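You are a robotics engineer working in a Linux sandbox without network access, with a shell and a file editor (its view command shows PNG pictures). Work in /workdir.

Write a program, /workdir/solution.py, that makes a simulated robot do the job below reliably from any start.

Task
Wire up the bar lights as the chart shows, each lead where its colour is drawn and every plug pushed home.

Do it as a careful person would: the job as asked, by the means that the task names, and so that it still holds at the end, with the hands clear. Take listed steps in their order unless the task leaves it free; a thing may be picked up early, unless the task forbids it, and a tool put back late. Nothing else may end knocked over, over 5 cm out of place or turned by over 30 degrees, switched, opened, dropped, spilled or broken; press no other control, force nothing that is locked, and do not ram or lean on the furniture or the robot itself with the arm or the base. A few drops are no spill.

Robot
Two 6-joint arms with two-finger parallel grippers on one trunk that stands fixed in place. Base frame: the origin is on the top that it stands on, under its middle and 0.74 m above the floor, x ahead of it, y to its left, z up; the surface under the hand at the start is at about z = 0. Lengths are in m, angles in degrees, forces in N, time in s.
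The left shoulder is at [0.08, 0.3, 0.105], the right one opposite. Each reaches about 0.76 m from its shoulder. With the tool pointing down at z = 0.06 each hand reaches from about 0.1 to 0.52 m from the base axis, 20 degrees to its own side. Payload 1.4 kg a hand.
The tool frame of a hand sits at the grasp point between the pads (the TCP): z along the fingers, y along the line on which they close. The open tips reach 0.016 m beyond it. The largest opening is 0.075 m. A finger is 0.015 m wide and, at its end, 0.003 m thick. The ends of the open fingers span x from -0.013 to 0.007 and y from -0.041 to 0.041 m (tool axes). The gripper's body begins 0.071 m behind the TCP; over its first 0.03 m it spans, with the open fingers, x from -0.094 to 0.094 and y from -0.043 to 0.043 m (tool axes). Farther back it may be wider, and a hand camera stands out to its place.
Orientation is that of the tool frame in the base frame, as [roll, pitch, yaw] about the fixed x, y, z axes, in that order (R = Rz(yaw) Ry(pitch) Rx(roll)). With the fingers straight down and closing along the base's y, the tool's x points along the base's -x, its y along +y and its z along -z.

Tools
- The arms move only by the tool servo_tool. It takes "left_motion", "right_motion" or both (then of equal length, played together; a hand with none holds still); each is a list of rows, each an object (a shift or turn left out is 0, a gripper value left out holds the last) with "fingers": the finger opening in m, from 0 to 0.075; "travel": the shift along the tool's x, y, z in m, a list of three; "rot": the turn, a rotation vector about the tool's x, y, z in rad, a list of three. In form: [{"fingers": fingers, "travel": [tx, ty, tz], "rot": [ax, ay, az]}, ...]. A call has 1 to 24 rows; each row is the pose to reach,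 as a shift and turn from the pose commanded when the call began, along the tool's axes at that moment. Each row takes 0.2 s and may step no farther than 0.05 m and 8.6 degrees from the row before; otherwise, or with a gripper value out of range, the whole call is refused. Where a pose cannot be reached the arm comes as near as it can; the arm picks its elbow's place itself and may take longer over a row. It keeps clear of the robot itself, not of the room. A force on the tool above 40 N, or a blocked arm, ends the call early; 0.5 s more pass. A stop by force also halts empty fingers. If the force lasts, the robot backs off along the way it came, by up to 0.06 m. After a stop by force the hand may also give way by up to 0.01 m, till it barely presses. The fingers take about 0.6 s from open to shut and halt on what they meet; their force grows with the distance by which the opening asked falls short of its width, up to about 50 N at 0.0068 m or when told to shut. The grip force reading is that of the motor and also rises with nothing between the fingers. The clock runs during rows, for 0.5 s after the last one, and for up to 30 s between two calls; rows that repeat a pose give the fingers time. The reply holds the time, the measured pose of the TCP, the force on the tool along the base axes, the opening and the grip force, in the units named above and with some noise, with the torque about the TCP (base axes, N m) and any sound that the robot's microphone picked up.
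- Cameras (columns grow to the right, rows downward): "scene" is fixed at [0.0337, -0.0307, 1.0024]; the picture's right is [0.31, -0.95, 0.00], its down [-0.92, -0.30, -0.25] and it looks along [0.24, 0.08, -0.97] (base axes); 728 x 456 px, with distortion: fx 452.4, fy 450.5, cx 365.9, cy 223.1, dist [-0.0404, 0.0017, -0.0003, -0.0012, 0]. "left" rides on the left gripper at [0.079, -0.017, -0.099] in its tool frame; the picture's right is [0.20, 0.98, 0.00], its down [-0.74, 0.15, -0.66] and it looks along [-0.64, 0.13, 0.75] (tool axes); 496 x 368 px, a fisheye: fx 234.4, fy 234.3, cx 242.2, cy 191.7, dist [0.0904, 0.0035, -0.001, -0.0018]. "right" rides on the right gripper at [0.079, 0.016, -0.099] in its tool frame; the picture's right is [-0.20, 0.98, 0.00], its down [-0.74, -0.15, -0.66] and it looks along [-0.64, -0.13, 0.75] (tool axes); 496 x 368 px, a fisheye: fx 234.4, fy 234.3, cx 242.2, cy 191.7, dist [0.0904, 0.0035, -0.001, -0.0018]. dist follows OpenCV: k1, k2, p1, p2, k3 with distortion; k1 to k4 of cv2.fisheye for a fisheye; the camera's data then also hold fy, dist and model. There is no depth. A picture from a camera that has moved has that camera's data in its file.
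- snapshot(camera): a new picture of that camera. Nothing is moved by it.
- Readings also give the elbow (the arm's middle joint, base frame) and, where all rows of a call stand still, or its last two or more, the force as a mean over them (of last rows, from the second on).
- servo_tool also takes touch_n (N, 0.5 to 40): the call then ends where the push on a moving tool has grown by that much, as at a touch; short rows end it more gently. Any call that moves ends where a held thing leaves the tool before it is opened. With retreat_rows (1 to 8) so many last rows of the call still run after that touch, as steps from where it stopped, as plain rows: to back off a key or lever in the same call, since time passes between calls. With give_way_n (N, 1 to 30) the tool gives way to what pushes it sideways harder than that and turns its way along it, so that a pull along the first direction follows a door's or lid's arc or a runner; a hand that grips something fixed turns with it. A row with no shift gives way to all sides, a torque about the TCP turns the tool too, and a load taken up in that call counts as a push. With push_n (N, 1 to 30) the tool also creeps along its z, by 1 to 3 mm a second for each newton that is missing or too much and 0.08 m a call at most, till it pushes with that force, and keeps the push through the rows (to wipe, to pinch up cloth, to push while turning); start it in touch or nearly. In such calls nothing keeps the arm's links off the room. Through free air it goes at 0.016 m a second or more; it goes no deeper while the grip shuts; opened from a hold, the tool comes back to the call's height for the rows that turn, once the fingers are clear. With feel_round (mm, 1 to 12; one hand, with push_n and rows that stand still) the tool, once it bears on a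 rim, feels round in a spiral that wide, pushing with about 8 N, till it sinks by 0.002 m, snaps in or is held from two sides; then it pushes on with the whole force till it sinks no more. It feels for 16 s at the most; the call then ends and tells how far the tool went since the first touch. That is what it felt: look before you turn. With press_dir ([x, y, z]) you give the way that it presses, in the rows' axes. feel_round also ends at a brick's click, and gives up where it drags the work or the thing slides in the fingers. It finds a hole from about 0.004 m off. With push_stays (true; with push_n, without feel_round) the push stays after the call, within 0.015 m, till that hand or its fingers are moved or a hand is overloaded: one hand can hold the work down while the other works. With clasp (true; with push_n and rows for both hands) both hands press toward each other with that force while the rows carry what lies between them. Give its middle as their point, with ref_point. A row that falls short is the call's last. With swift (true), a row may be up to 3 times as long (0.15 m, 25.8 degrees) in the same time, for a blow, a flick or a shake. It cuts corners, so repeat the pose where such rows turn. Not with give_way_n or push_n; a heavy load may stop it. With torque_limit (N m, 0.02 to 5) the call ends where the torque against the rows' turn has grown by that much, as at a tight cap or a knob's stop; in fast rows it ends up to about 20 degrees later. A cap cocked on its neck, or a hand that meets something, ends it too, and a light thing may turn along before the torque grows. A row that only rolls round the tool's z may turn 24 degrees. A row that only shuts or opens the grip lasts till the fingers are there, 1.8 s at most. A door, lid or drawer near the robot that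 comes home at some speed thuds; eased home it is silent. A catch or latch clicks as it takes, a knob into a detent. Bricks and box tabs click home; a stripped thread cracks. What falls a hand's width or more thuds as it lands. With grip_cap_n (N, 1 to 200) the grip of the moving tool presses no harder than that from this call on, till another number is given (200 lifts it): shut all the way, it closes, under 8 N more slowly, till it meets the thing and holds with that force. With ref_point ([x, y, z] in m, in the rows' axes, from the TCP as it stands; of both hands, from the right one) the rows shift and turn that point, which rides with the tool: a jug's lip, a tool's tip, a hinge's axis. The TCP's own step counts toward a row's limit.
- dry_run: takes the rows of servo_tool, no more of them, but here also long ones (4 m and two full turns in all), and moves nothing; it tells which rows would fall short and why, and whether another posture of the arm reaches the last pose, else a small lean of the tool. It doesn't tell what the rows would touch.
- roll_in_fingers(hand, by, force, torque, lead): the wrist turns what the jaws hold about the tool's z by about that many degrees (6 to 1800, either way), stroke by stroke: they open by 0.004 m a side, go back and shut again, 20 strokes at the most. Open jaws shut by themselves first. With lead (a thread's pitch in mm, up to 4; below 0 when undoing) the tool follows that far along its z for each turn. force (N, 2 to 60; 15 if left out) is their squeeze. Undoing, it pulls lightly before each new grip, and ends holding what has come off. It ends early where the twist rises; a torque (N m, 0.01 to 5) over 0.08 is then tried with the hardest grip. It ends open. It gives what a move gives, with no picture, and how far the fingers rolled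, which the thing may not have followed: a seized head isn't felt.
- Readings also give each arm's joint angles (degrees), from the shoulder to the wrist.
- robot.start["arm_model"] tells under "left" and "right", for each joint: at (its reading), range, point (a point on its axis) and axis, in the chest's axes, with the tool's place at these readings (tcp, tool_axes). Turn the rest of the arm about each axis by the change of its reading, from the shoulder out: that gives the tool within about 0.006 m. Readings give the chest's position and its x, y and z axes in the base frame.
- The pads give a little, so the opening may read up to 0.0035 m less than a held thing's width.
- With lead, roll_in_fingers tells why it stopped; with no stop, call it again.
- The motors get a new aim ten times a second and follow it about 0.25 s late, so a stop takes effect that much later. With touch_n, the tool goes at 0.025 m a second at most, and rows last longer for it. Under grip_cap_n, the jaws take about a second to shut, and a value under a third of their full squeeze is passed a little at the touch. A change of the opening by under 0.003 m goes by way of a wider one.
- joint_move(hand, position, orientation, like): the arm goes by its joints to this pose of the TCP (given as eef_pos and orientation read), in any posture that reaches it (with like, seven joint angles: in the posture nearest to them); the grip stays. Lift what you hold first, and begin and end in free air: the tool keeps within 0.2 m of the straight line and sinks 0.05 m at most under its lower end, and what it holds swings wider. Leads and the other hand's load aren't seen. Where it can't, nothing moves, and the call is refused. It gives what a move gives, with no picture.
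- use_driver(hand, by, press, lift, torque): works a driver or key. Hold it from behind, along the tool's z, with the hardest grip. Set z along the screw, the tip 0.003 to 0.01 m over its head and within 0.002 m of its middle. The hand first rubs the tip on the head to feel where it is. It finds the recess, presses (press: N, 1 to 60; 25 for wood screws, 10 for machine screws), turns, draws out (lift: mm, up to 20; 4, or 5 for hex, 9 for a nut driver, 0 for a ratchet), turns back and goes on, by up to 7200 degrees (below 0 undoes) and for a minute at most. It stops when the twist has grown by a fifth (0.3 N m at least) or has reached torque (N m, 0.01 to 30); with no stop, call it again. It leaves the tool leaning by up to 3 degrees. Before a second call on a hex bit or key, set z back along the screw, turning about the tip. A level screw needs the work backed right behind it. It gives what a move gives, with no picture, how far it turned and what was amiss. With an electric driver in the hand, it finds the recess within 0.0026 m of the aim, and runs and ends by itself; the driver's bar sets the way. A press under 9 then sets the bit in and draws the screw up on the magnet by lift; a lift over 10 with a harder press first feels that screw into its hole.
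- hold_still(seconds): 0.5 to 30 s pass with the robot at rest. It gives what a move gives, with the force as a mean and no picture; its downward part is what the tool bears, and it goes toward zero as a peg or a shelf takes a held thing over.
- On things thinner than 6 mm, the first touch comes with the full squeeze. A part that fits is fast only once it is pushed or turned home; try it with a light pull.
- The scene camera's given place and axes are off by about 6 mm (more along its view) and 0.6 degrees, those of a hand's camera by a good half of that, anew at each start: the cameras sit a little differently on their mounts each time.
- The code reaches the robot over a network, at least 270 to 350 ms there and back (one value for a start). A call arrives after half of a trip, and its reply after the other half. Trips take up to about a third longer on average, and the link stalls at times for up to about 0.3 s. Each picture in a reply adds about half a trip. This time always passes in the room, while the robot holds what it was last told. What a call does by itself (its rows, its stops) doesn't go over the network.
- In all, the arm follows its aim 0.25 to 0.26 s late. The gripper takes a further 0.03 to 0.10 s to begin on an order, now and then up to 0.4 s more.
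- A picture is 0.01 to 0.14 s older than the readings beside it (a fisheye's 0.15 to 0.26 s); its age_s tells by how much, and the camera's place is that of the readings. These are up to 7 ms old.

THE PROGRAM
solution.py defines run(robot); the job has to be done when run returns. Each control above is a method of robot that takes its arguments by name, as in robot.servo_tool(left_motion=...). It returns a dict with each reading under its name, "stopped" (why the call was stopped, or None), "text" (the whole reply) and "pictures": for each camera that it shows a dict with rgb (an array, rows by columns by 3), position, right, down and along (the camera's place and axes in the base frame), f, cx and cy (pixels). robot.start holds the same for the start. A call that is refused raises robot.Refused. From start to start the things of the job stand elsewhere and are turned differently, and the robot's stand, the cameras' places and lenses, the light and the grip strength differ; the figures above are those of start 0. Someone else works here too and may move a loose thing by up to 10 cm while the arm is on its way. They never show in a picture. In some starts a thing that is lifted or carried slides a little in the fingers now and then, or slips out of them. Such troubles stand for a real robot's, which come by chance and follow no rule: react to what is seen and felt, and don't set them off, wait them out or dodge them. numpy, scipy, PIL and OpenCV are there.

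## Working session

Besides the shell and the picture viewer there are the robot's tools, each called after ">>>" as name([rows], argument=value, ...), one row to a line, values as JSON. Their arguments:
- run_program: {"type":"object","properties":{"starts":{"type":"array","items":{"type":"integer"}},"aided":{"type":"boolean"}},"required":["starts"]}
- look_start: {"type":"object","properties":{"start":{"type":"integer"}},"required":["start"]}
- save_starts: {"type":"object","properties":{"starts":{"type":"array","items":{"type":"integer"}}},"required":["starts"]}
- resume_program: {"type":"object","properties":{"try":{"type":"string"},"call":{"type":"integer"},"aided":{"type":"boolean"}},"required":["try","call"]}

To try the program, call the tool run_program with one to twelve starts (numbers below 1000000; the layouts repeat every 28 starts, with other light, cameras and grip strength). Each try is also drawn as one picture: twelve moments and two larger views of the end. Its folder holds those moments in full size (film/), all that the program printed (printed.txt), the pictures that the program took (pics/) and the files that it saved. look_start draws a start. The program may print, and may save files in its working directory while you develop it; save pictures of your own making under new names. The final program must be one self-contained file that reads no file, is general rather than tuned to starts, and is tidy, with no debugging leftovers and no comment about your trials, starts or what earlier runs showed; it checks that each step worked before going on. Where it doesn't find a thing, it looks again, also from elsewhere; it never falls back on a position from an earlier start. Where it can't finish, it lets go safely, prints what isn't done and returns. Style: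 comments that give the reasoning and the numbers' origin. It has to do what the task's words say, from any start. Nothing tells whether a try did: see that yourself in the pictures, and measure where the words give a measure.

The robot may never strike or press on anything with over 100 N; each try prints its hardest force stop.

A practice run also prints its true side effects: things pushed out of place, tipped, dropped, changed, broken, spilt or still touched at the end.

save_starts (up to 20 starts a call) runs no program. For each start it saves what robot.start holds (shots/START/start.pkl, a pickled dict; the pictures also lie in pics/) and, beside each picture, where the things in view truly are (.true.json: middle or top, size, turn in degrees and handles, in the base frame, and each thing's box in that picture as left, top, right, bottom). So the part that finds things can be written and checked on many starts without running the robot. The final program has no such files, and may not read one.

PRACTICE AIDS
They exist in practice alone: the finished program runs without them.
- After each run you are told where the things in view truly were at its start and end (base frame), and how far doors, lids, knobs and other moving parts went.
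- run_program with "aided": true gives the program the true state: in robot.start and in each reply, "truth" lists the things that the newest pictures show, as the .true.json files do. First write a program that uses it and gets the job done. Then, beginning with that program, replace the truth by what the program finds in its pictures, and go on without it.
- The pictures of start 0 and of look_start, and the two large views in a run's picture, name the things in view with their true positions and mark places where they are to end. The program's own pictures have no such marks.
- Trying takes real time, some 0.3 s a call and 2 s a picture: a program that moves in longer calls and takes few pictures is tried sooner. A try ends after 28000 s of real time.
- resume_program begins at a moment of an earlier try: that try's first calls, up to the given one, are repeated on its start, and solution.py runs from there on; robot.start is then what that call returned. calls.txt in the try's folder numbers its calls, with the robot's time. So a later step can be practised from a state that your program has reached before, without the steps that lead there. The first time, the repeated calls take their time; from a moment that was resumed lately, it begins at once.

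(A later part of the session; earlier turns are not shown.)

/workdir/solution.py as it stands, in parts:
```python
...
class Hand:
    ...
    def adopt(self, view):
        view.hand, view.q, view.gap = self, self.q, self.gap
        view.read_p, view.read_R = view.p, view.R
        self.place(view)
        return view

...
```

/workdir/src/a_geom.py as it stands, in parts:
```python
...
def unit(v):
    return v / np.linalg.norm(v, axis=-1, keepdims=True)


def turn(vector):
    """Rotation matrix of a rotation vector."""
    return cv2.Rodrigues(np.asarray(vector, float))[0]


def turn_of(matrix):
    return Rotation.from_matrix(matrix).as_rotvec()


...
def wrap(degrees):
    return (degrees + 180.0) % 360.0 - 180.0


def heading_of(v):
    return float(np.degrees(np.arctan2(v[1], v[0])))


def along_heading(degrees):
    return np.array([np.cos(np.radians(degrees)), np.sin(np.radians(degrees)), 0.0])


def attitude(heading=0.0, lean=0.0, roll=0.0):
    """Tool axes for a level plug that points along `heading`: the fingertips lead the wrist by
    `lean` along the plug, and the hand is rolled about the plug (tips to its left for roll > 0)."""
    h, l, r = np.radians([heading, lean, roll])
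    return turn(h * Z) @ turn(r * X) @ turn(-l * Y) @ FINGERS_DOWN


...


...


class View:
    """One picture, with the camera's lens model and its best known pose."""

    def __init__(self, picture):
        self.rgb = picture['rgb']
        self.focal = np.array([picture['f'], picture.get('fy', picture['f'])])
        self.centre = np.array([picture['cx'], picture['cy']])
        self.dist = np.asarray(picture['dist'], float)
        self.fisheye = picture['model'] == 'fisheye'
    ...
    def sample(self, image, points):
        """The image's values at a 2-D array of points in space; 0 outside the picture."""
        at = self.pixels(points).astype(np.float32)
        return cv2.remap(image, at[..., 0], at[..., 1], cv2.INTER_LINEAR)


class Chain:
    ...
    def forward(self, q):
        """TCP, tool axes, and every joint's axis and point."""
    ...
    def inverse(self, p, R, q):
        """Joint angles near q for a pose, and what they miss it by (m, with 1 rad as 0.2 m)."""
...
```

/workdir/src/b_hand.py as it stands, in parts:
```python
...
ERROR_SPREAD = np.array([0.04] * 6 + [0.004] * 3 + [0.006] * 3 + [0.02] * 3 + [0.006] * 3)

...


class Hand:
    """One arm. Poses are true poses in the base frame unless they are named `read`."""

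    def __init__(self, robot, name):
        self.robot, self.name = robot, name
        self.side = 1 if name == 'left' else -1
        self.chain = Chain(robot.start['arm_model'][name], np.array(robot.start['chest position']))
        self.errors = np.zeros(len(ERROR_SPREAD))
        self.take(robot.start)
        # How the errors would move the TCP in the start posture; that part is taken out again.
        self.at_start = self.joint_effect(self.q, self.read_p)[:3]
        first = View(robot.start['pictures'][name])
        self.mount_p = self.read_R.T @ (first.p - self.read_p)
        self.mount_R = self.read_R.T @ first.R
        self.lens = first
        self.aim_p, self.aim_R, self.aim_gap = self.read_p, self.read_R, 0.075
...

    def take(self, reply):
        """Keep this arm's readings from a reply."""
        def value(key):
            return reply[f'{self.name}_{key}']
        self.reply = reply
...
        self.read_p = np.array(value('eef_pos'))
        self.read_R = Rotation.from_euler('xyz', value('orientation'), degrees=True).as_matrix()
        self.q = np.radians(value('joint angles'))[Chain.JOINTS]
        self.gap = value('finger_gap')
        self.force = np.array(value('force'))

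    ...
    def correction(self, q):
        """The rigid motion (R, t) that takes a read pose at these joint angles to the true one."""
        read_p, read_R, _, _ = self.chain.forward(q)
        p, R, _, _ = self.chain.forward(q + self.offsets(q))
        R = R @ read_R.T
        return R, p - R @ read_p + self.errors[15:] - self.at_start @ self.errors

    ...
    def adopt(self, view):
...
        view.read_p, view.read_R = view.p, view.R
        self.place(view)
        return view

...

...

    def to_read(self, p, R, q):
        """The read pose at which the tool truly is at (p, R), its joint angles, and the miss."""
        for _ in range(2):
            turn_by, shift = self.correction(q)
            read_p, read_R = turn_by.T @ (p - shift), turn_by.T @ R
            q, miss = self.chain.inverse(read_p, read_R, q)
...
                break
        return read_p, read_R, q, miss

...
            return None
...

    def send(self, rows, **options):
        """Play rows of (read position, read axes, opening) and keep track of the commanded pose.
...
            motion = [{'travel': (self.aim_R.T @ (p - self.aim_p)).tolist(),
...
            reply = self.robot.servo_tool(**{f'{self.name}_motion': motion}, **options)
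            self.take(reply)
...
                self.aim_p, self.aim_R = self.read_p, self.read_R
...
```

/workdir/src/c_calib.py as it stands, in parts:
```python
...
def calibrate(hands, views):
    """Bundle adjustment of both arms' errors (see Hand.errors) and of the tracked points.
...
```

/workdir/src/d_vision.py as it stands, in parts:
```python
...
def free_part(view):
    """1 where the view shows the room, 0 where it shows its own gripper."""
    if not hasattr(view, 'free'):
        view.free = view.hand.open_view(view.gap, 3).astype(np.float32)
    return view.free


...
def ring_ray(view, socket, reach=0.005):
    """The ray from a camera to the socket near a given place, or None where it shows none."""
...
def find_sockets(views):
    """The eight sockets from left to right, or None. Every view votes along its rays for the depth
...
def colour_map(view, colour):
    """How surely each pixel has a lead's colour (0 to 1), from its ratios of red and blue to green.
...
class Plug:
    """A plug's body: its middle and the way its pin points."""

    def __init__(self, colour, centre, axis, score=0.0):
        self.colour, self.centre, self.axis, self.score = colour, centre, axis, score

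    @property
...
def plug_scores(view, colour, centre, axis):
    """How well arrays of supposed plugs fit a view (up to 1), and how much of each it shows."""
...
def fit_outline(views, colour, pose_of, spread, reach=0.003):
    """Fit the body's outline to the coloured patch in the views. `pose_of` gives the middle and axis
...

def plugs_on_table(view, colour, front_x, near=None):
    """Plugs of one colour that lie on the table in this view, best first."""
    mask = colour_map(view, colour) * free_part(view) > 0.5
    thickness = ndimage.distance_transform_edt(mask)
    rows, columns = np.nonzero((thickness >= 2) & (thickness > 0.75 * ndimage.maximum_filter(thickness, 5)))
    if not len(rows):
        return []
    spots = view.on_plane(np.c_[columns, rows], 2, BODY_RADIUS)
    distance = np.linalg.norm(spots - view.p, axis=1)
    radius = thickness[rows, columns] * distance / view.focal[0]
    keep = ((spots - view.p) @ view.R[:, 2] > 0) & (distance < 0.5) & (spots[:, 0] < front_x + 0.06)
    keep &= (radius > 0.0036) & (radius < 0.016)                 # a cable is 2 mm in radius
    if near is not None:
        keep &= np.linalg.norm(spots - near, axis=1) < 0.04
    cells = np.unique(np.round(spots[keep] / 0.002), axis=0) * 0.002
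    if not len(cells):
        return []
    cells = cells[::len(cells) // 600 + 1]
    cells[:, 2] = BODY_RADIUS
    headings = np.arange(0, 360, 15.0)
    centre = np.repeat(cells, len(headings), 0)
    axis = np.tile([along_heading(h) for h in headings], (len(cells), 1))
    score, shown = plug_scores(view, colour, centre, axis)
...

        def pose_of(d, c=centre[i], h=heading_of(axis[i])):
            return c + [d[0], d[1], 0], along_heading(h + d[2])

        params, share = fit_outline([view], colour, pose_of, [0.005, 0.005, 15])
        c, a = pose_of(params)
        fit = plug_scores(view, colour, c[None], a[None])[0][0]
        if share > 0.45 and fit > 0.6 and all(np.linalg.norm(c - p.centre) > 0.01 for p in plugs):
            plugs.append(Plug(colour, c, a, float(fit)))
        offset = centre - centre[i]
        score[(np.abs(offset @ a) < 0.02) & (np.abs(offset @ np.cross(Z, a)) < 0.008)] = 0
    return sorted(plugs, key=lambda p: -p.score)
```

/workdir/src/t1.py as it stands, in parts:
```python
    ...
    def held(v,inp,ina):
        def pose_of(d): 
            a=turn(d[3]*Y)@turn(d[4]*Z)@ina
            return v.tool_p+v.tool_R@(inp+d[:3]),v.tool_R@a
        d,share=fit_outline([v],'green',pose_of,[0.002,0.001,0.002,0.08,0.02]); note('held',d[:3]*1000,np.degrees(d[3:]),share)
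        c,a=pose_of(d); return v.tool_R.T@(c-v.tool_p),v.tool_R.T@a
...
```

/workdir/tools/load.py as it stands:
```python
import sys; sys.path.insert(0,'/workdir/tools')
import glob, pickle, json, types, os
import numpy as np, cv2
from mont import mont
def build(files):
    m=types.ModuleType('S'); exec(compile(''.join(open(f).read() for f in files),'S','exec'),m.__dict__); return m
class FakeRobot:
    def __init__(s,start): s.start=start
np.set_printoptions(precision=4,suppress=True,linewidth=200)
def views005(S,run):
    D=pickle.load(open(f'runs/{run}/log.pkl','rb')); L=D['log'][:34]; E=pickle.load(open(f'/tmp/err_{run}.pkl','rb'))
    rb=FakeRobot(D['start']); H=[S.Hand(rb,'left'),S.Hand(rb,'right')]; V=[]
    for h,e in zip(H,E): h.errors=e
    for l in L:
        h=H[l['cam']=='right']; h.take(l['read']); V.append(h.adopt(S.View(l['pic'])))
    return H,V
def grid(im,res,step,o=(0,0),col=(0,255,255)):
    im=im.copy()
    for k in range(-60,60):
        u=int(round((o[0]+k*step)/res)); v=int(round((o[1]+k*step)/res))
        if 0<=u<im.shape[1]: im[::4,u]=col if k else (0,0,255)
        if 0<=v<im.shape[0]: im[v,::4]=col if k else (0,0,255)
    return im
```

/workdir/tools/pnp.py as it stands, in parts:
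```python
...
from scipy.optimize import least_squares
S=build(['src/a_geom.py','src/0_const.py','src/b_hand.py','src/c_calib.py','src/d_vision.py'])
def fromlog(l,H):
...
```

View /workdir/v/a.png

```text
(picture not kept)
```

```bash
cd /workdir; cat > src/0_const.py <<'EOF'

# ------------------------------------------------------------------ sizes

# The gripper in tool axes: the robot's data sheet, filled in from its own cameras' pictures.
# FINGER is the finger on the +y side, shut; FINGERTIP is the tips' corner on the camera's side.
FINGER = np.array([[0.007, 0, 0.016], [-0.008, 0, 0.016], [0.007, 0.003, 0.016], [-0.008, 0.003, 0.016],
                   [0.003, 0, -0.069], [0.003, 0.026, -0.052], [0.003, 0.02, -0.069],
                   [-0.063, 0, -0.042], [-0.063, 0, -0.069]])
FINGERTIP = np.array([0.0062, 0.0, 0.016])
PALM = np.array([[x, y, z] for x in (0.002, -0.09) for y in (-0.048, 0.048) for z in (-0.069, -0.25)])
CAMERA_SIZE = 0.04

# The leads and devices, as measured in the hand cameras' pictures.
COLOURS = ('red', 'green', 'blue', 'yellow')
BODY_LENGTH, BODY_RADIUS = 0.028, 0.0065
PIN_LENGTH = {'red': 0.010, 'green': 0.014, 'blue': 0.010, 'yellow': 0.010}    # green is a jack
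ABOVE_SOCKET = 0.031                     # from the sockets up to the devices' tops
# Each device's first and last socket, and how far its box reaches to the left and right of them.
DEVICES = ((0, 0, 0.12, 0.042), (1, 1, 0.03, 0.03), (2, 5, 0.031, 0.031),
           (6, 6, 0.042, 0.042), (7, 7, 0.042, 0.12))

# A finger's far edge slants by 43 degrees. It stays about 7 mm off the device when the hand leans
# by LEAN and the fingertips' corner is at GRIP_AT from the middle of the plug's body.
LEAN, GRIP_AT = 35.0, -0.010
EOF
python3 - <<'EOF'
s=open('/workdir/src/b_hand.py').read()
head=s[:s.index('    def to_read')]
head=head.replace("""

class Hand:""","""
# The joints' springs in N m a radian, from the torques that the readings give for a joint's lag.
STIFFNESS = np.array([80.0, 80.0, 80.0, 10.0, 10.0, 10.0])


class Hand:""")
head=head.replace("""        self.aim_p, self.aim_R, self.aim_gap = self.read_p, self.read_R, 0.075
""","""        self.aim_p, self.aim_R, self.aim_gap = self.read_p, self.read_R, 0.075
        self.first_q = self.q
        self.finger_points = skin(FINGER, 0.005)
        camera = self.mount_p + CAMERA_SIZE * (np.indices((2, 2, 2)).reshape(3, -1).T - 0.5)
        self.body_points = np.vstack([skin(np.maximum(PALM, -0.13), 0.012), skin(camera, 0.012)])
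        self.held = None                 # the plug in the fingers, in tool axes
""")
head=head.replace("""        self.reply = reply
""","""        self.reply = reply
        self.heard = [key for key in reply if key.startswith('heard')]
""")
head=head.replace("view.hand, view.q, view.gap = self, self.q, self.gap","view.hand, view.q, view.gap, view.held = self, self.q, self.gap, self.held")
tail='''    def points(self, gap):
        """Points on the gripper, its camera and a plug that it holds, in tool axes."""
        parts = [(self.finger_points + gap / 2 * Y) * [1, side, 1] for side in (1, -1)]
        if self.held:
            parts.append(self.held.centre + np.outer([0, 0.012, 0.024], self.held.axis))
        return np.vstack(parts + [self.body_points])

    def to_read(self, p, R, q):
        """The read pose at which the tool truly is at (p, R), its joint angles, and the miss."""
        for _ in range(2):
            turn_by, shift = self.correction(q)
            read_p, read_R = turn_by.T @ (p - shift), turn_by.T @ R
            q, miss = self.chain.inverse(read_p, read_R, q)
            if miss > 0.03:
                break
        return read_p, read_R, q, miss

    def reach(self, p, R, spare=3.0):
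        """Joint angles for a true pose, `spare` degrees inside their limits and with the elbow
        still bent; or None."""
        if np.linalg.norm(p - self.chain.points[1]) > 0.76:
            return None
        guess, bearing = self.first_q.copy(), heading_of(p - self.chain.points[0])
        guess[0], guess[5] = np.radians([-bearing, wrap(heading_of(np.cross(R[:, 1], Z)) - bearing)])
        guess[5] *= -1
        _, _, q, miss = self.to_read(p, R, np.clip(guess, self.chain.low, self.chain.high))
        room = np.degrees(np.minimum(q - self.chain.low, self.chain.high - q))
        return q if miss < 0.001 and room.min() > spare and room[2] > 20 else None

    def send(self, rows, **options):
        """Play rows of (read position, read axes, opening) and keep track of the commanded pose.
        Returns whether they ran to their end."""
        for first in range(0, len(rows), 24):
            part = rows[first:first + 24]
            motion = [{'travel': (self.aim_R.T @ (p - self.aim_p)).tolist(),
                       'rot': turn_of(self.aim_R.T @ R).tolist(), 'fingers': float(gap)} for p, R, gap in part]
            reply = self.robot.servo_tool(**{f'{self.name}_motion': motion}, **options)
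            self.take(reply)
            self.aim_p, self.aim_R, self.aim_gap = part[-1]
            if reply['stopped'] or any('out of reach' in key for key in reply):
                self.aim_p, self.aim_R = self.read_p, self.read_R
                return False
        return True

    def glide(self, aims, step, gap=None, **options):
        """Go through read poses in straight lines, `step` metres and at most 8 degrees a row."""
        gap = self.aim_gap if gap is None else gap
        rows, last_p, last_R = [], self.aim_p, self.aim_R
        for p, R in aims:
            swing = turn_of(last_R.T @ R)
            count = int(max(np.linalg.norm(p - last_p) / step, np.degrees(np.linalg.norm(swing)) / 8)) + 1
            rows += [(last_p + (p - last_p) * k / count, last_R @ turn(swing * k / count), gap)
                     for k in range(1, count + 1)]
            last_p, last_R = p, R
        return self.send(rows, **options)

    def move(self, *poses, step=0.02, gap=None, **options):
        """Go through true poses in straight lines."""
        return self.glide([self.to_read(p, R, self.q)[:2] for p, R in poses], step, gap, **options)

    def press(self, poses, point, force, step=0.015):
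        """Go through true poses while pressing with `force` at `point`. Led there by position alone,
        the soft wrist would tip by about a degree for each newton and cock a plug in its socket; so
        each joint is aimed just as far beyond its place as its spring needs for that force."""
        aims = []
        for p, R in poses:
            q = self.to_read(p, R, self.q)[2]
            _, _, axes, pivots = self.chain.forward(q)
            q = q + np.cross(axes, point - pivots) @ force / STIFFNESS
            aims.append(self.chain.forward(np.clip(q, self.chain.low, self.chain.high))[:2])
        return self.glide(aims, step)

    def travel(self, p, R, boxes, gap=None):
        """Go to a true pose in free air by the joints, arching over `boxes` where needed."""
        gap = self.aim_gap if gap is None else gap
        goal = self.reach(p, R, 0.0)
        if goal is None:
            goal = self.to_read(p, R, self.q)[2]
        points, share = self.points(max(gap, self.gap)), np.linspace(0, 1, 25)[:, None]
        options = []
        for arch in np.radians([0, 4, 8, 13, 20]):               # made by raising the shoulder
            path = self.q + (goal - self.q) * share - arch * np.sin(np.pi * share) ** 0.7 * np.eye(6)[1]
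            room = []
            for q in path:
                (at, axes), (turn_by, shift) = self.chain.forward(q)[:2], self.correction(q)
                room.append(clearance((at + points @ axes.T) @ turn_by.T + shift, boxes))
            options.append((min(room), path))
            if min(room) >= min(0.015, room[0] - 0.002, room[-1] - 0.002):
                break
        # Rows as long as allowed; a little over half of that with a lead trailing behind.
        step, aims = 0.028 if self.held else 0.045, [(self.aim_p, self.aim_R)]
        path = max(options, key=lambda option: option[0])[1]
        fine = [self.chain.forward(a + (b - a) * k)[:2] for a, b in zip(path, path[1:])
                for k in np.arange(1, 6) / 5]
        for pose, ahead in zip(fine, fine[1:]):
            if (np.linalg.norm(ahead[0] - aims[-1][0]) > step
                    or np.degrees(np.linalg.norm(turn_of(aims[-1][1].T @ ahead[1]))) > 8):
                aims.append(pose)
        return self.glide(aims[1:] + fine[-1:], step, gap)

    def fingers(self, gap, **options):
        return self.send([(self.aim_p, self.aim_R, gap)], **options)
'''
open('/workdir/src/b_hand.py','w').write(head+tail)
s=open('/workdir/src/a_geom.py').read()
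s=s.replace('''class View:''','''def skin(corners, spacing):
    """Points about `spacing` apart on the lines between a solid's corners."""
    points = np.concatenate([np.linspace(a, b, int(np.linalg.norm(a - b) / spacing) + 2)
                             for i, a in enumerate(corners) for b in corners[:i]])
    return points[np.unique(np.round(points / spacing), axis=0, return_index=True)[1]]


def clearance(points, boxes):
    """How near points come to upright boxes, each given as (low corner, high corner); below 0 inside."""
    return min(np.maximum(low - points, points - high).max(-1).min() for low, high in boxes)


class View:''')
open('/workdir/src/a_geom.py','w').write(s)
EOF
cat > /tmp/a.py <<'EOF'
import sys; sys.path.insert(0,'/workdir/tools')
from pnp import *
import time
H,V=views005(S,'005_start0'); h=H[0]
print(len(h.points(0.03)))
for x,y,z,hd,l,r in [(0.33,0.3,0.16,0,35,0),(0.33,0.05,0.16,0,35,0),(0.30,0.05,0.14,-60,15,0),(0.30,0.15,0.13,0,0,0),(0.40,0,0.13,0,30,-15),(0.38,0.3,0.10,0,30,0),(0.38,-0.07,0.10,0,30,-20),(0.22,0.08,0.13,0,0,0),(0.22,0.3,0.13,0,0,0),(0.37,0.08,0.13,0,0,0),(0.37,0.33,0.13,0,0,0),(0.42,0.08,0.2,0,75,0),(0.42,0.08,0.2,-15,75,0),(0.25,0.4,0.14,20,10,0),(0.3,0.05,0.02,-90,35,0),(0.18,0.05,0.02,-130,35,0),(0.18,0.05,0.02,-60,35,0),(0.2,-0.05,0.07,-100,35,0),(0.44,0.15,0.02,-110,20,30),(0.44,0.15,0.02,-110,20,-30)]:
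    t=time.time(); q=h.reach(np.array([x,y,z]),S.attitude(hd,l,r),0); print((x,y,z,hd,l,r),None if q is None else np.degrees(q).round(0),round(time.time()-t,3))
for r in (0,-10,-20,-30,-40):
    print(r,[ (y,np.degrees(q[2]).round()) for y in np.arange(0.1,-0.35,-0.02).round(2) for q in [h.reach(np.array([0.425,y,0.05]),S.attitude(0,35,r))] if q is not None][-3:])
for x in (0.2,0.28,0.35):
  for hd in (-150,-120,-90,-60,-30,0,30,60,90):
    ys=[y for y in np.arange(-0.3,0.5,0.025).round(3) if all(h.reach(np.array([x,y,z]),S.attitude(hd,35)) is not None for z in (0.02,0.075))]
    print(x,hd,(min(ys),max(ys),len(ys)) if ys else None,end=' | ')
  print()
EOF
python3 /tmp/a.py 2>&1 | sed 's/np.float64//g'
```

```text
750
(0.33, 0.3, 0.16, 0, 35, 0) [  1. -21. 119.  49.  91.  -2.] 0.003
(0.33, 0.05, 0.16, 0, 35, 0) [ 49.   6.  93.  57. 116.  41.] 0.003
(0.3, 0.05, 0.14, -60, 15, 0) [ 45.  13.  86.  68.  86. -17.] 0.002
(0.3, 0.15, 0.13, 0, 0, 0) [27. 12. 91. 79. 90. 25.] 0.002
(0.4, 0, 0.13, 0, 30, -15) [40. 19. 86. 45. 99. 39.] 0.003
(0.38, 0.3, 0.1, 0, 30, 0) [  1.  -5. 118.  38.  90.  -2.] 0.002
(0.38, -0.07, 0.1, 0, 30, -20) [ 48.  25.  86.  37. 100.  48.] 0.003
(0.22, 0.08, 0.13, 0, 0, 0) [46.  7. 96. 78. 90. 44.] 0.003
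(0.22, 0.3, 0.13, 0, 0, 0) [  1. -13. 116.  79.  90.  -2.] 0.003
(0.37, 0.08, 0.13, 0, 0, 0) None 0.013
(0.37, 0.33, 0.13, 0, 0, 0) [-4. 20. 81. 81. 90. -7.] 0.002
(0.42, 0.08, 0.2, 0, 75, 0) [ 45.  -5. 122.  -5. 134.  12.] 0.003
(0.42, 0.08, 0.2, -15, 75, 0) [ 39. -10. 128. -11. 114.   4.] 0.003
(0.25, 0.4, 0.14, 20, 10, 0) [-26. -11. 111.  72.  89.  -8.] 0.003
(0.3, 0.05, 0.02, -90, 35, 0) [ 38.   9. 123.  26.  63. -49.] 0.003
(0.18, 0.05, 0.02, -130, 35, 0) [ 51.   3. 129.  43.  56. -79.] 0.003
(0.18, 0.05, 0.02, -60, 35, 0) [ 64. -13. 146.  13.  92.   1.] 0.003
(0.2, -0.05, 0.07, -100, 35, 0) [ 61.   8. 113.  32.  69. -36.] 0.003
(0.44, 0.15, 0.02, -110, 20, 30) None 0.007
(0.44, 0.15, 0.02, -110, 20, -30) None 0.007
0 [((-0.08), (59.0)), ((-0.1), (49.0)), ((-0.12), (34.0))]
-10 [((-0.12), (59.0)), ((-0.14), (49.0)), ((-0.16), (34.0))]
-20 [((-0.16), (59.0)), ((-0.18), (49.0)), ((-0.2), (35.0))]
-30 [((-0.2), (60.0)), ((-0.22), (50.0)), ((-0.24), (35.0))]
-40 [((-0.24), (59.0)), ((-0.26), (48.0)), ((-0.28), (33.0))]
0.2 -150 ((-0.15), (0.025), 8) | 0.2 -120 ((-0.225), (0.2), 18) | 0.2 -90 ((-0.275), (0.275), 23) | 0.2 -60 ((-0.275), (0.375), 21) | 0.2 -30 ((-0.225), (0.475), 20) | 0.2 0 ((-0.175), (0.475), 18) | 0.2 30 ((0.05), (0.475), 9) | 0.2 60 ((0.225), (0.3), 4) | 0.2 90 ((0.3), (0.475), 8) | 
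0.28 -150 None | 0.28 -120 ((-0.2), (0.15), 15) | 0.28 -90 ((-0.225), (0.275), 21) | 0.28 -60 ((-0.25), (0.4), 27) | 0.28 -30 ((-0.225), (0.475), 29) | 0.28 0 ((-0.175), (0.475), 24) | 0.28 30 ((-0.075), (0.475), 23) | 0.28 60 ((0.175), (0.475), 13) | 0.28 90 ((0.3), (0.475), 8) | 
0.35 -150 None | 0.35 -120 ((-0.125), (0.1), 10) | 0.35 -90 ((-0.2), (0.275), 20) | 0.35 -60 ((-0.2), (0.45), 27) | 0.35 -30 ((-0.2), (0.475), 28) | 0.35 0 ((-0.15), (0.475), 26) | 0.35 30 ((-0.05), (0.475), 22) | 0.35 60 ((0.125), (0.475), 15) | 0.35 90 ((0.3), (0.475), 8) | 
```

```bash
cd /workdir; sed -i '/guess\[5\] \*= -1/d' src/b_hand.py; cat > /tmp/a.py <<'EOF'
import sys; sys.path.insert(0,'/workdir/tools')
from pnp import *
H,V=views005(S,'005_start0'); h=H[0]
for x,y,z,hd,l,r in [(0.37,0.08,0.12,0,5,0),(0.44,0.15,0.02,-110,20,30),(0.44,0.15,0.02,-110,20,-30),(0.44,0.15,0.02,-110,0,0),(0.44,0.15,0.02,-110,10,20),(0.42,0.15,0.07,-110,10,20),(0.41,0.19,0.02,-135,35,0),(0.41,0.19,0.02,-135,10,0)]:
    q=h.reach(np.array([x,y,z]),S.attitude(hd,l,r),0); print((x,y,z,hd,l,r),None if q is None else np.degrees(q).round(0))
for x in (0.2,0.28,0.35,0.42):
  for hd in (-150,-135,-120,-105,-90,0,30,45,60,90):
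    ys=[y for y in np.arange(-0.3,0.5,0.025).round(3) if all(h.reach(np.array([x,y,z]),S.attitude(hd,35)) is not None for z in (0.02,0.075))]
    print(hd,(min(ys),max(ys)) if ys else None,end=' | ')
  print(x)
EOF
python3 /tmp/a.py 2>&1 | sed 's/np.float64//g; s/(\([-0-9.]*\))/\1/g'
```

```text
(0.37, 0.08, 0.12, 0, 5, 0) [33. 31. 66. 80. 93. 30.]
(0.44, 0.15, 0.02, -110, 20, 30) [ 19.  13. 122.  16.  70. -93.]
(0.44, 0.15, 0.02, -110, 20, -30) None
(0.44, 0.15, 0.02, -110, 0, 0) [ 27.  36.  81.  64.  90. -85.]
(0.44, 0.15, 0.02, -110, 10, 20) [ 24.  19. 110.  32.  82. -89.]
(0.42, 0.15, 0.07, -110, 10, 20) [ 25.  11. 108.  42.  82. -87.]
(0.41, 0.19, 0.02, -135, 35, 0) None
(0.41, 0.19, 0.02, -135, 10, 0) None
-150 (-0.15, 0.075) | -135 (-0.2, 0.15) | -120 (-0.225, 0.2) | -105 (-0.25, 0.25) | -90 (-0.275, 0.275) | 0 (-0.175, 0.475) | 30 (-0.05, 0.475) | 45 (0.1, 0.275) | 60 (0.2, 0.3) | 90 (0.3, 0.475) | 0.2
-150 (-0.05, 0.025) | -135 (-0.15, 0.125) | -120 (-0.2, 0.175) | -105 (-0.225, 0.25) | -90 (-0.225, 0.3) | 0 (-0.175, 0.475) | 30 (-0.075, 0.475) | 45 (0.0, 0.475) | 60 (0.1, 0.475) | 90 (0.275, 0.475) | 0.28
-150 None | -135 (-0.05, 0.075) | -120 (-0.125, 0.175) | -105 (-0.175, 0.25) | -90 (-0.2, 0.325) | 0 (-0.15, 0.475) | 30 (-0.05, 0.475) | 45 (0.0, 0.475) | 60 (0.075, 0.475) | 90 (0.25, 0.475) | 0.35
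-150 None | -135 None | -120 (0.0, 0.125) | -105 (-0.1, 0.25) | -90 (-0.125, 0.35) | 0 (-0.1, 0.475) | 30 (-0.025, 0.475) | 45 (0.025, 0.475) | 60 (0.1, 0.475) | 90 (0.25, 0.475) | 0.42
```

```bash
cd /workdir; python3 - <<'EOF'
s=open('src/b_hand.py').read()
a=s.index('    def press('); b=s.index('    def travel(')
s=s[:a]+'''    def press(self, stages, point, step=0.02):
        """Go through stages of (true position, axes, force), pressing with that force at `point`.
        Led there by position alone, the soft wrist would tip by about a degree for each newton and
        cock a plug in its socket; so each joint is aimed as far beyond its place as its spring needs."""
        aims = []
        for p, R, force in stages:
            q = self.to_read(p, R, self.q)[2]
            _, _, axes, pivots = self.chain.forward(q)
            q = q + np.cross(axes, point - pivots) @ force / STIFFNESS
            aims.append(self.chain.forward(np.clip(q, self.chain.low, self.chain.high))[:2])
        return self.glide(aims, step)

'''+s[b:]
s=s.replace("""        self.heard = [key for key in reply if key.startswith('heard')]
""","""        self.snapped |= any(key.startswith('heard') and 'snap' in key for key in reply)
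""")
s=s.replace("""        self.errors = np.zeros(len(ERROR_SPREAD))
""","""        self.errors = np.zeros(len(ERROR_SPREAD))
        self.snapped = False             # whether a snap was heard since this was last cleared
""")
s=s.replace("def reach(self, p, R, spare=3.0):","def reach(self, p, R, spare=3.0, bend=25.0):").replace('''`spare` degrees inside their limits and with the elbow
        still bent; or None."""''','''`spare` degrees inside their limits and with the elbow
        still bent by `bend` degrees; or None."""''').replace("room[2] > 20","room[2] > bend").replace("self.reach(p, R, 0.0)","self.reach(p, R, 0.0, 0.0)")
open('src/b_hand.py','w').write(s)
s=open('src/0_const.py').read()
a=s.index("# Each device's"); b=s.index("# A finger's far")
s=s[:a]+'''# For each device: its first and last socket, how far its box reaches to the left and right of
# them, and how far its dome or bulb stands above its top.
DEVICES = ((0, 0, 0.12, 0.042, 0.0), (1, 1, 0.03, 0.03, 0.02), (2, 5, 0.031, 0.031, 0.0),
           (6, 6, 0.042, 0.042, 0.02), (7, 7, 0.042, 0.12, 0.02))

'''+s[b:]
open('src/0_const.py','w').write(s)
s=open('src/d_vision.py').read()
s=s.replace('''    def __init__(self, colour, centre, axis, score=0.0):
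        self.colour, self.centre, self.axis, self.score = colour, centre, axis, score
''','''    def __init__(self, colour, centre, axis, score=0.0, view=None):
        self.colour, self.centre, self.axis = colour, centre, axis
        self.score, self.view = score, view
''').replace("Plug(colour, c, a, float(fit))","Plug(colour, c, a, float(fit), view)")
s=s.replace("def plugs_on_table(view, colour, front_x, near=None):","def plugs_on_table(view, colour, front_x):").replace("""    if near is not None:
        keep &= np.linalg.norm(spots - near, axis=1) < 0.04
""","").replace("front_x + 0.06","front_x + 0.04")
s+='''

def measure_held(view, held):
    """The plug in the fingers as this view shows it, in tool axes, or None. The pads fix it sideways,
    but it may have slid or tipped between them."""
    above = np.cross(held.axis, Y) * np.sign(-held.axis[0])

    def pose_of(d):
        centre = held.centre + d[0] * held.axis + d[1] * above + d[2] * Y
        return view.tool_p + view.tool_R @ centre, view.tool_R @ turn(d[3] * Y + d[4] * above) @ held.axis

    params, share = fit_outline([view], held.colour, pose_of, [0.002, 0.001, 0.0008, 0.035, 0.015], 0.002)
    note('   held fit', params[:3] * 1000, np.degrees(params[3:]), share) #DEV
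    if share < 0.45:
        starts = np.array([[a, b, 0, tip, 0] for a in np.arange(-0.009, 0.01, 0.003)
                           for b in np.arange(-0.006, 0.0061, 0.0015) for tip in np.arange(-0.4, 0.41, 0.1)])
        scores = plug_scores(view, held.colour, *map(np.array, zip(*map(pose_of, starts))))[0]
        start = starts[(scores - np.linalg.norm(starts * [4, 8, 0, 0.1, 0], axis=1)).argmax()]
        params, share = fit_outline([view], held.colour, lambda d: pose_of(start + d),
                                    [0.003, 0.002, 0.0008, 0.1, 0.015])
        params += start
        note('   held refit', params[:3] * 1000, np.degrees(params[3:]), share) #DEV
    if share < 0.45:
        return None
    centre, axis = pose_of(params)
    return Plug(held.colour, view.tool_R.T @ (centre - view.tool_p), view.tool_R.T @ axis)


def standing_out(view, colour, place):
    """How far the plug in a socket is short of home, or None where the view shows no plug there."""
    shorts = np.arange(-0.003, 0.017, 0.001)
    centres = place - np.outer(shorts + BODY_LENGTH / 2, X)
    scores = plug_scores(view, colour, centres, np.tile(X, (len(shorts), 1)))[0]
    best = scores.argmax()
    params, share = fit_outline([view], colour, lambda d: (centres[best] + d, X), [0.004, 0.002, 0.0005])
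    note('   standing out', colour, round(scores[best], 2), (shorts[best] - params[0]) * 1000, params * 1000, share) #DEV
    return shorts[best] - params[0] if scores[best] > 0.45 and share > 0.25 else None
'''
open('src/d_vision.py','w').write(s)
EOF
cat > src/e_job.py <<'EOF'


# ------------------------------------------------------------------ the job

# Where each hand looks from, as (x, y, z, heading, lean, roll) for the left one; the right one
# mirrors it. They span the arm's working postures, so that every joint's offset shows.
SURVEY = ((0.36, 0.30, 0.16, 0, 30, 0), (0.42, 0.08, 0.20, -10, 75, 0), (0.33, 0.05, 0.16, 0, 35, 0),
          (0.40, 0.00, 0.13, 0, 30, -15), (0.38, -0.07, 0.10, 0, 30, -20), (0.30, 0.05, 0.14, -60, 15, 0),
          (0.22, 0.08, 0.13, 0, 0, 0), (0.33, 0.17, 0.13, 0, 0, 0), (0.38, 0.30, 0.10, 0, 30, 0))
# These look down on all of the table that the arm reaches, along and across.
SEARCH = ((0.39, 0.05, 0.12, 0, 12, -10), (0.26, 0.05, 0.13, 0, 0, 0), (0.24, 0.25, 0.13, 0, 0, 0),
          (0.40, 0.27, 0.12, 0, 5, 0), (0.33, 0.42, 0.13, 20, 5, 0), (0.34, 0.16, 0.12, -90, 10, 0),
          (0.20, 0.08, 0.12, -100, 5, 0), (0.37, 0.00, 0.12, -80, 15, 0))
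PARKED = (0.26, 0.40, 0.14, 20, 10, 0)
HOVER = 0.06                             # lifts a carried plug over those that are in their sockets
WIDE = 0.075


class Setback(Exception):
    """A step didn't work out; its plug is then looked for and tried again."""


class Socket:
    def __init__(self, number, place, colour):
        self.number, self.place, self.colour = number, place, colour
        self.filled, self.tries = False, 0

    def __str__(self):
        return f'socket {self.number + 1} from the left ({self.colour})'


class Grip:
    """One way to take a plug from the table. `at` is the place of the fingertips' corner from the
    body's middle, and `skew` how far the hand's heading is off the plug's (180: back to front)."""

    def __init__(self, plug, at, lean, roll, skew, gap):
        self.style = at, lean, roll, skew, gap
        self.gap = gap
        self.R = attitude(plug.heading + skew, lean, roll)
        self.ahead = along_heading(plug.heading + skew)
        self.up = np.cross(self.ahead, self.R[:, 1])
        # The pads' middle is 5 mm ahead of their corner, and has to lie on the plug's axis.
        self.corner = (plug.centre + (at + 0.005) * plug.axis * np.sign(plug.axis @ self.ahead)
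                       - 0.005 * self.ahead)

    def pose(self, height, gap=None):
        """The tool's pose with the lower fingertip at `height` over the table."""
        spread = (self.gap if gap is None else gap) / 2 + 0.003
        lowest = BODY_RADIUS - spread * abs(self.R[2, 1])
        return self.corner + self.up * (height - lowest) / self.up[2] - self.R @ FINGERTIP, self.R

    def swept(self):
        """Points where a cable would get under the fingers or between them and the plug."""
        along, across, height = np.meshgrid(np.linspace(-0.004, 0.013, 6),
                                            np.linspace(0.0095, self.gap / 2 + 0.005, 4), [-0.004, 0.003])
        points = self.corner + along[..., None] * self.ahead + height[..., None] * Z
        return np.stack([points + side * across[..., None] * np.cross(Z, self.ahead) for side in (1, -1)])


def grip_styles():
    """All ways to grip, the best first, with their costs. Only the plain ones, which cost under 1,
    leave the plug so that it can go straight into a socket; the others call for laying it down again."""
    styles = []
    for at, lean, roll, skew, gap in itertools.product(
            (GRIP_AT, GRIP_AT - 0.003, -0.003, 0.004), (LEAN, 20, 6), (0, 12, -12, 24, -24, 36, -36),
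            (0, 18, -18, 180, 162, 198), (0.03, 0.021)):
        plain = at <= GRIP_AT and lean == LEAN and abs(roll) <= 12 and abs(skew) < 90
        cost = ((not plain) + (roll / 40) ** 2 + 0.4 * (skew % 180 != 0) + 0.4 * (skew > 90)
                + 0.15 * (gap < 0.03) + 0.15 * (at != GRIP_AT) + 0.002 * abs(lean - 20) * (not plain))
        styles.append((cost, plain, (at, lean, roll, skew, gap)))
    return sorted(styles, key=lambda style: style[0])


def plain_hold(colour):
    """A plug in tool axes as the plain grip leaves it."""
    R = attitude(0, LEAN)
    return Plug(colour, FINGERTIP + R.T @ [-GRIP_AT, 0, BODY_RADIUS], R.T @ X)


def levelled(held, heading, roll=0.0):
    """Tool axes in which the held plug lies level and points along `heading`."""
    axis = held.axis
    if axis[0] > 0:                                              # gripped back to front
        axis, heading = -axis, heading + 180
    lean = np.degrees(np.arctan2(axis[2], -axis[0]))
    R = attitude(heading, lean, roll)
    return turn(np.cross(R @ axis, along_heading(heading))) @ R


class Job:
    def __init__(self, robot):
        self.robot = robot
        self.hands = [Hand(robot, 'left'), Hand(robot, 'right')]
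        self.sockets, self.devices = [], []
        self.loose = []                  # plugs believed to lie on the table
        self.views = []                  # the latest pictures, the newest first
        self.failed = []                 # grips that didn't work, as (where, style)
        self.styles = grip_styles()
        self.working = None              # the hand that isn't parked

    # ---------------------------------------------------------- getting about

    def solids(self):
        """The devices, the chart behind them, and the plugs in place with the start of their cables."""
        return self.devices + [(s.place - [0.06, 0.007, 0.012], s.place + [0, 0.007, 0.007])
                               for s in self.sockets if s.filled]

    def travel(self, hand, p, R, gap=None):
        """Take a hand somewhere, well above whatever lies on the table, with the other one parked."""
        if self.working not in (None, hand):
            self.park(self.working)
        self.working = hand
        layer = (np.array([-2, -2, -1.0]), np.array([2, 2, 0.04]))
        for _ in range(2):
            arrived = hand.travel(p, R, self.solids() + [layer], gap)
            self.check_hold(hand)
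            if arrived:
                return
        raise Setback('the arm was stopped on its way')

    def go_to(self, hand, x, y, z, heading, lean, roll):
        self.travel(hand, np.array([x, y * hand.side, z]),
                    attitude(heading * hand.side, lean, roll * hand.side), WIDE)

    def park(self, hand):
        self.go_to(hand, *PARKED)
        self.working = None

    @staticmethod
    def check_hold(hand):
        if hand.held and hand.gap < 0.007:
            raise Setback('the plug slipped out of the fingers')

    def let_go(self, hand):
        """Open the fingers and rise, having first lowered anything that they hold onto the table."""
        p, R = hand.pose
        if hand.held and hand.gap > 0.007:
            if self.sockets and p[0] > self.front_x - 0.06:
                p = p - 0.035 * X
                hand.move((p, R))
            lowest = (p + hand.points(hand.gap) @ R.T)[:, 2].min()
            hand.move((p - lowest * Z, R), step=0.01, touch_n=8)
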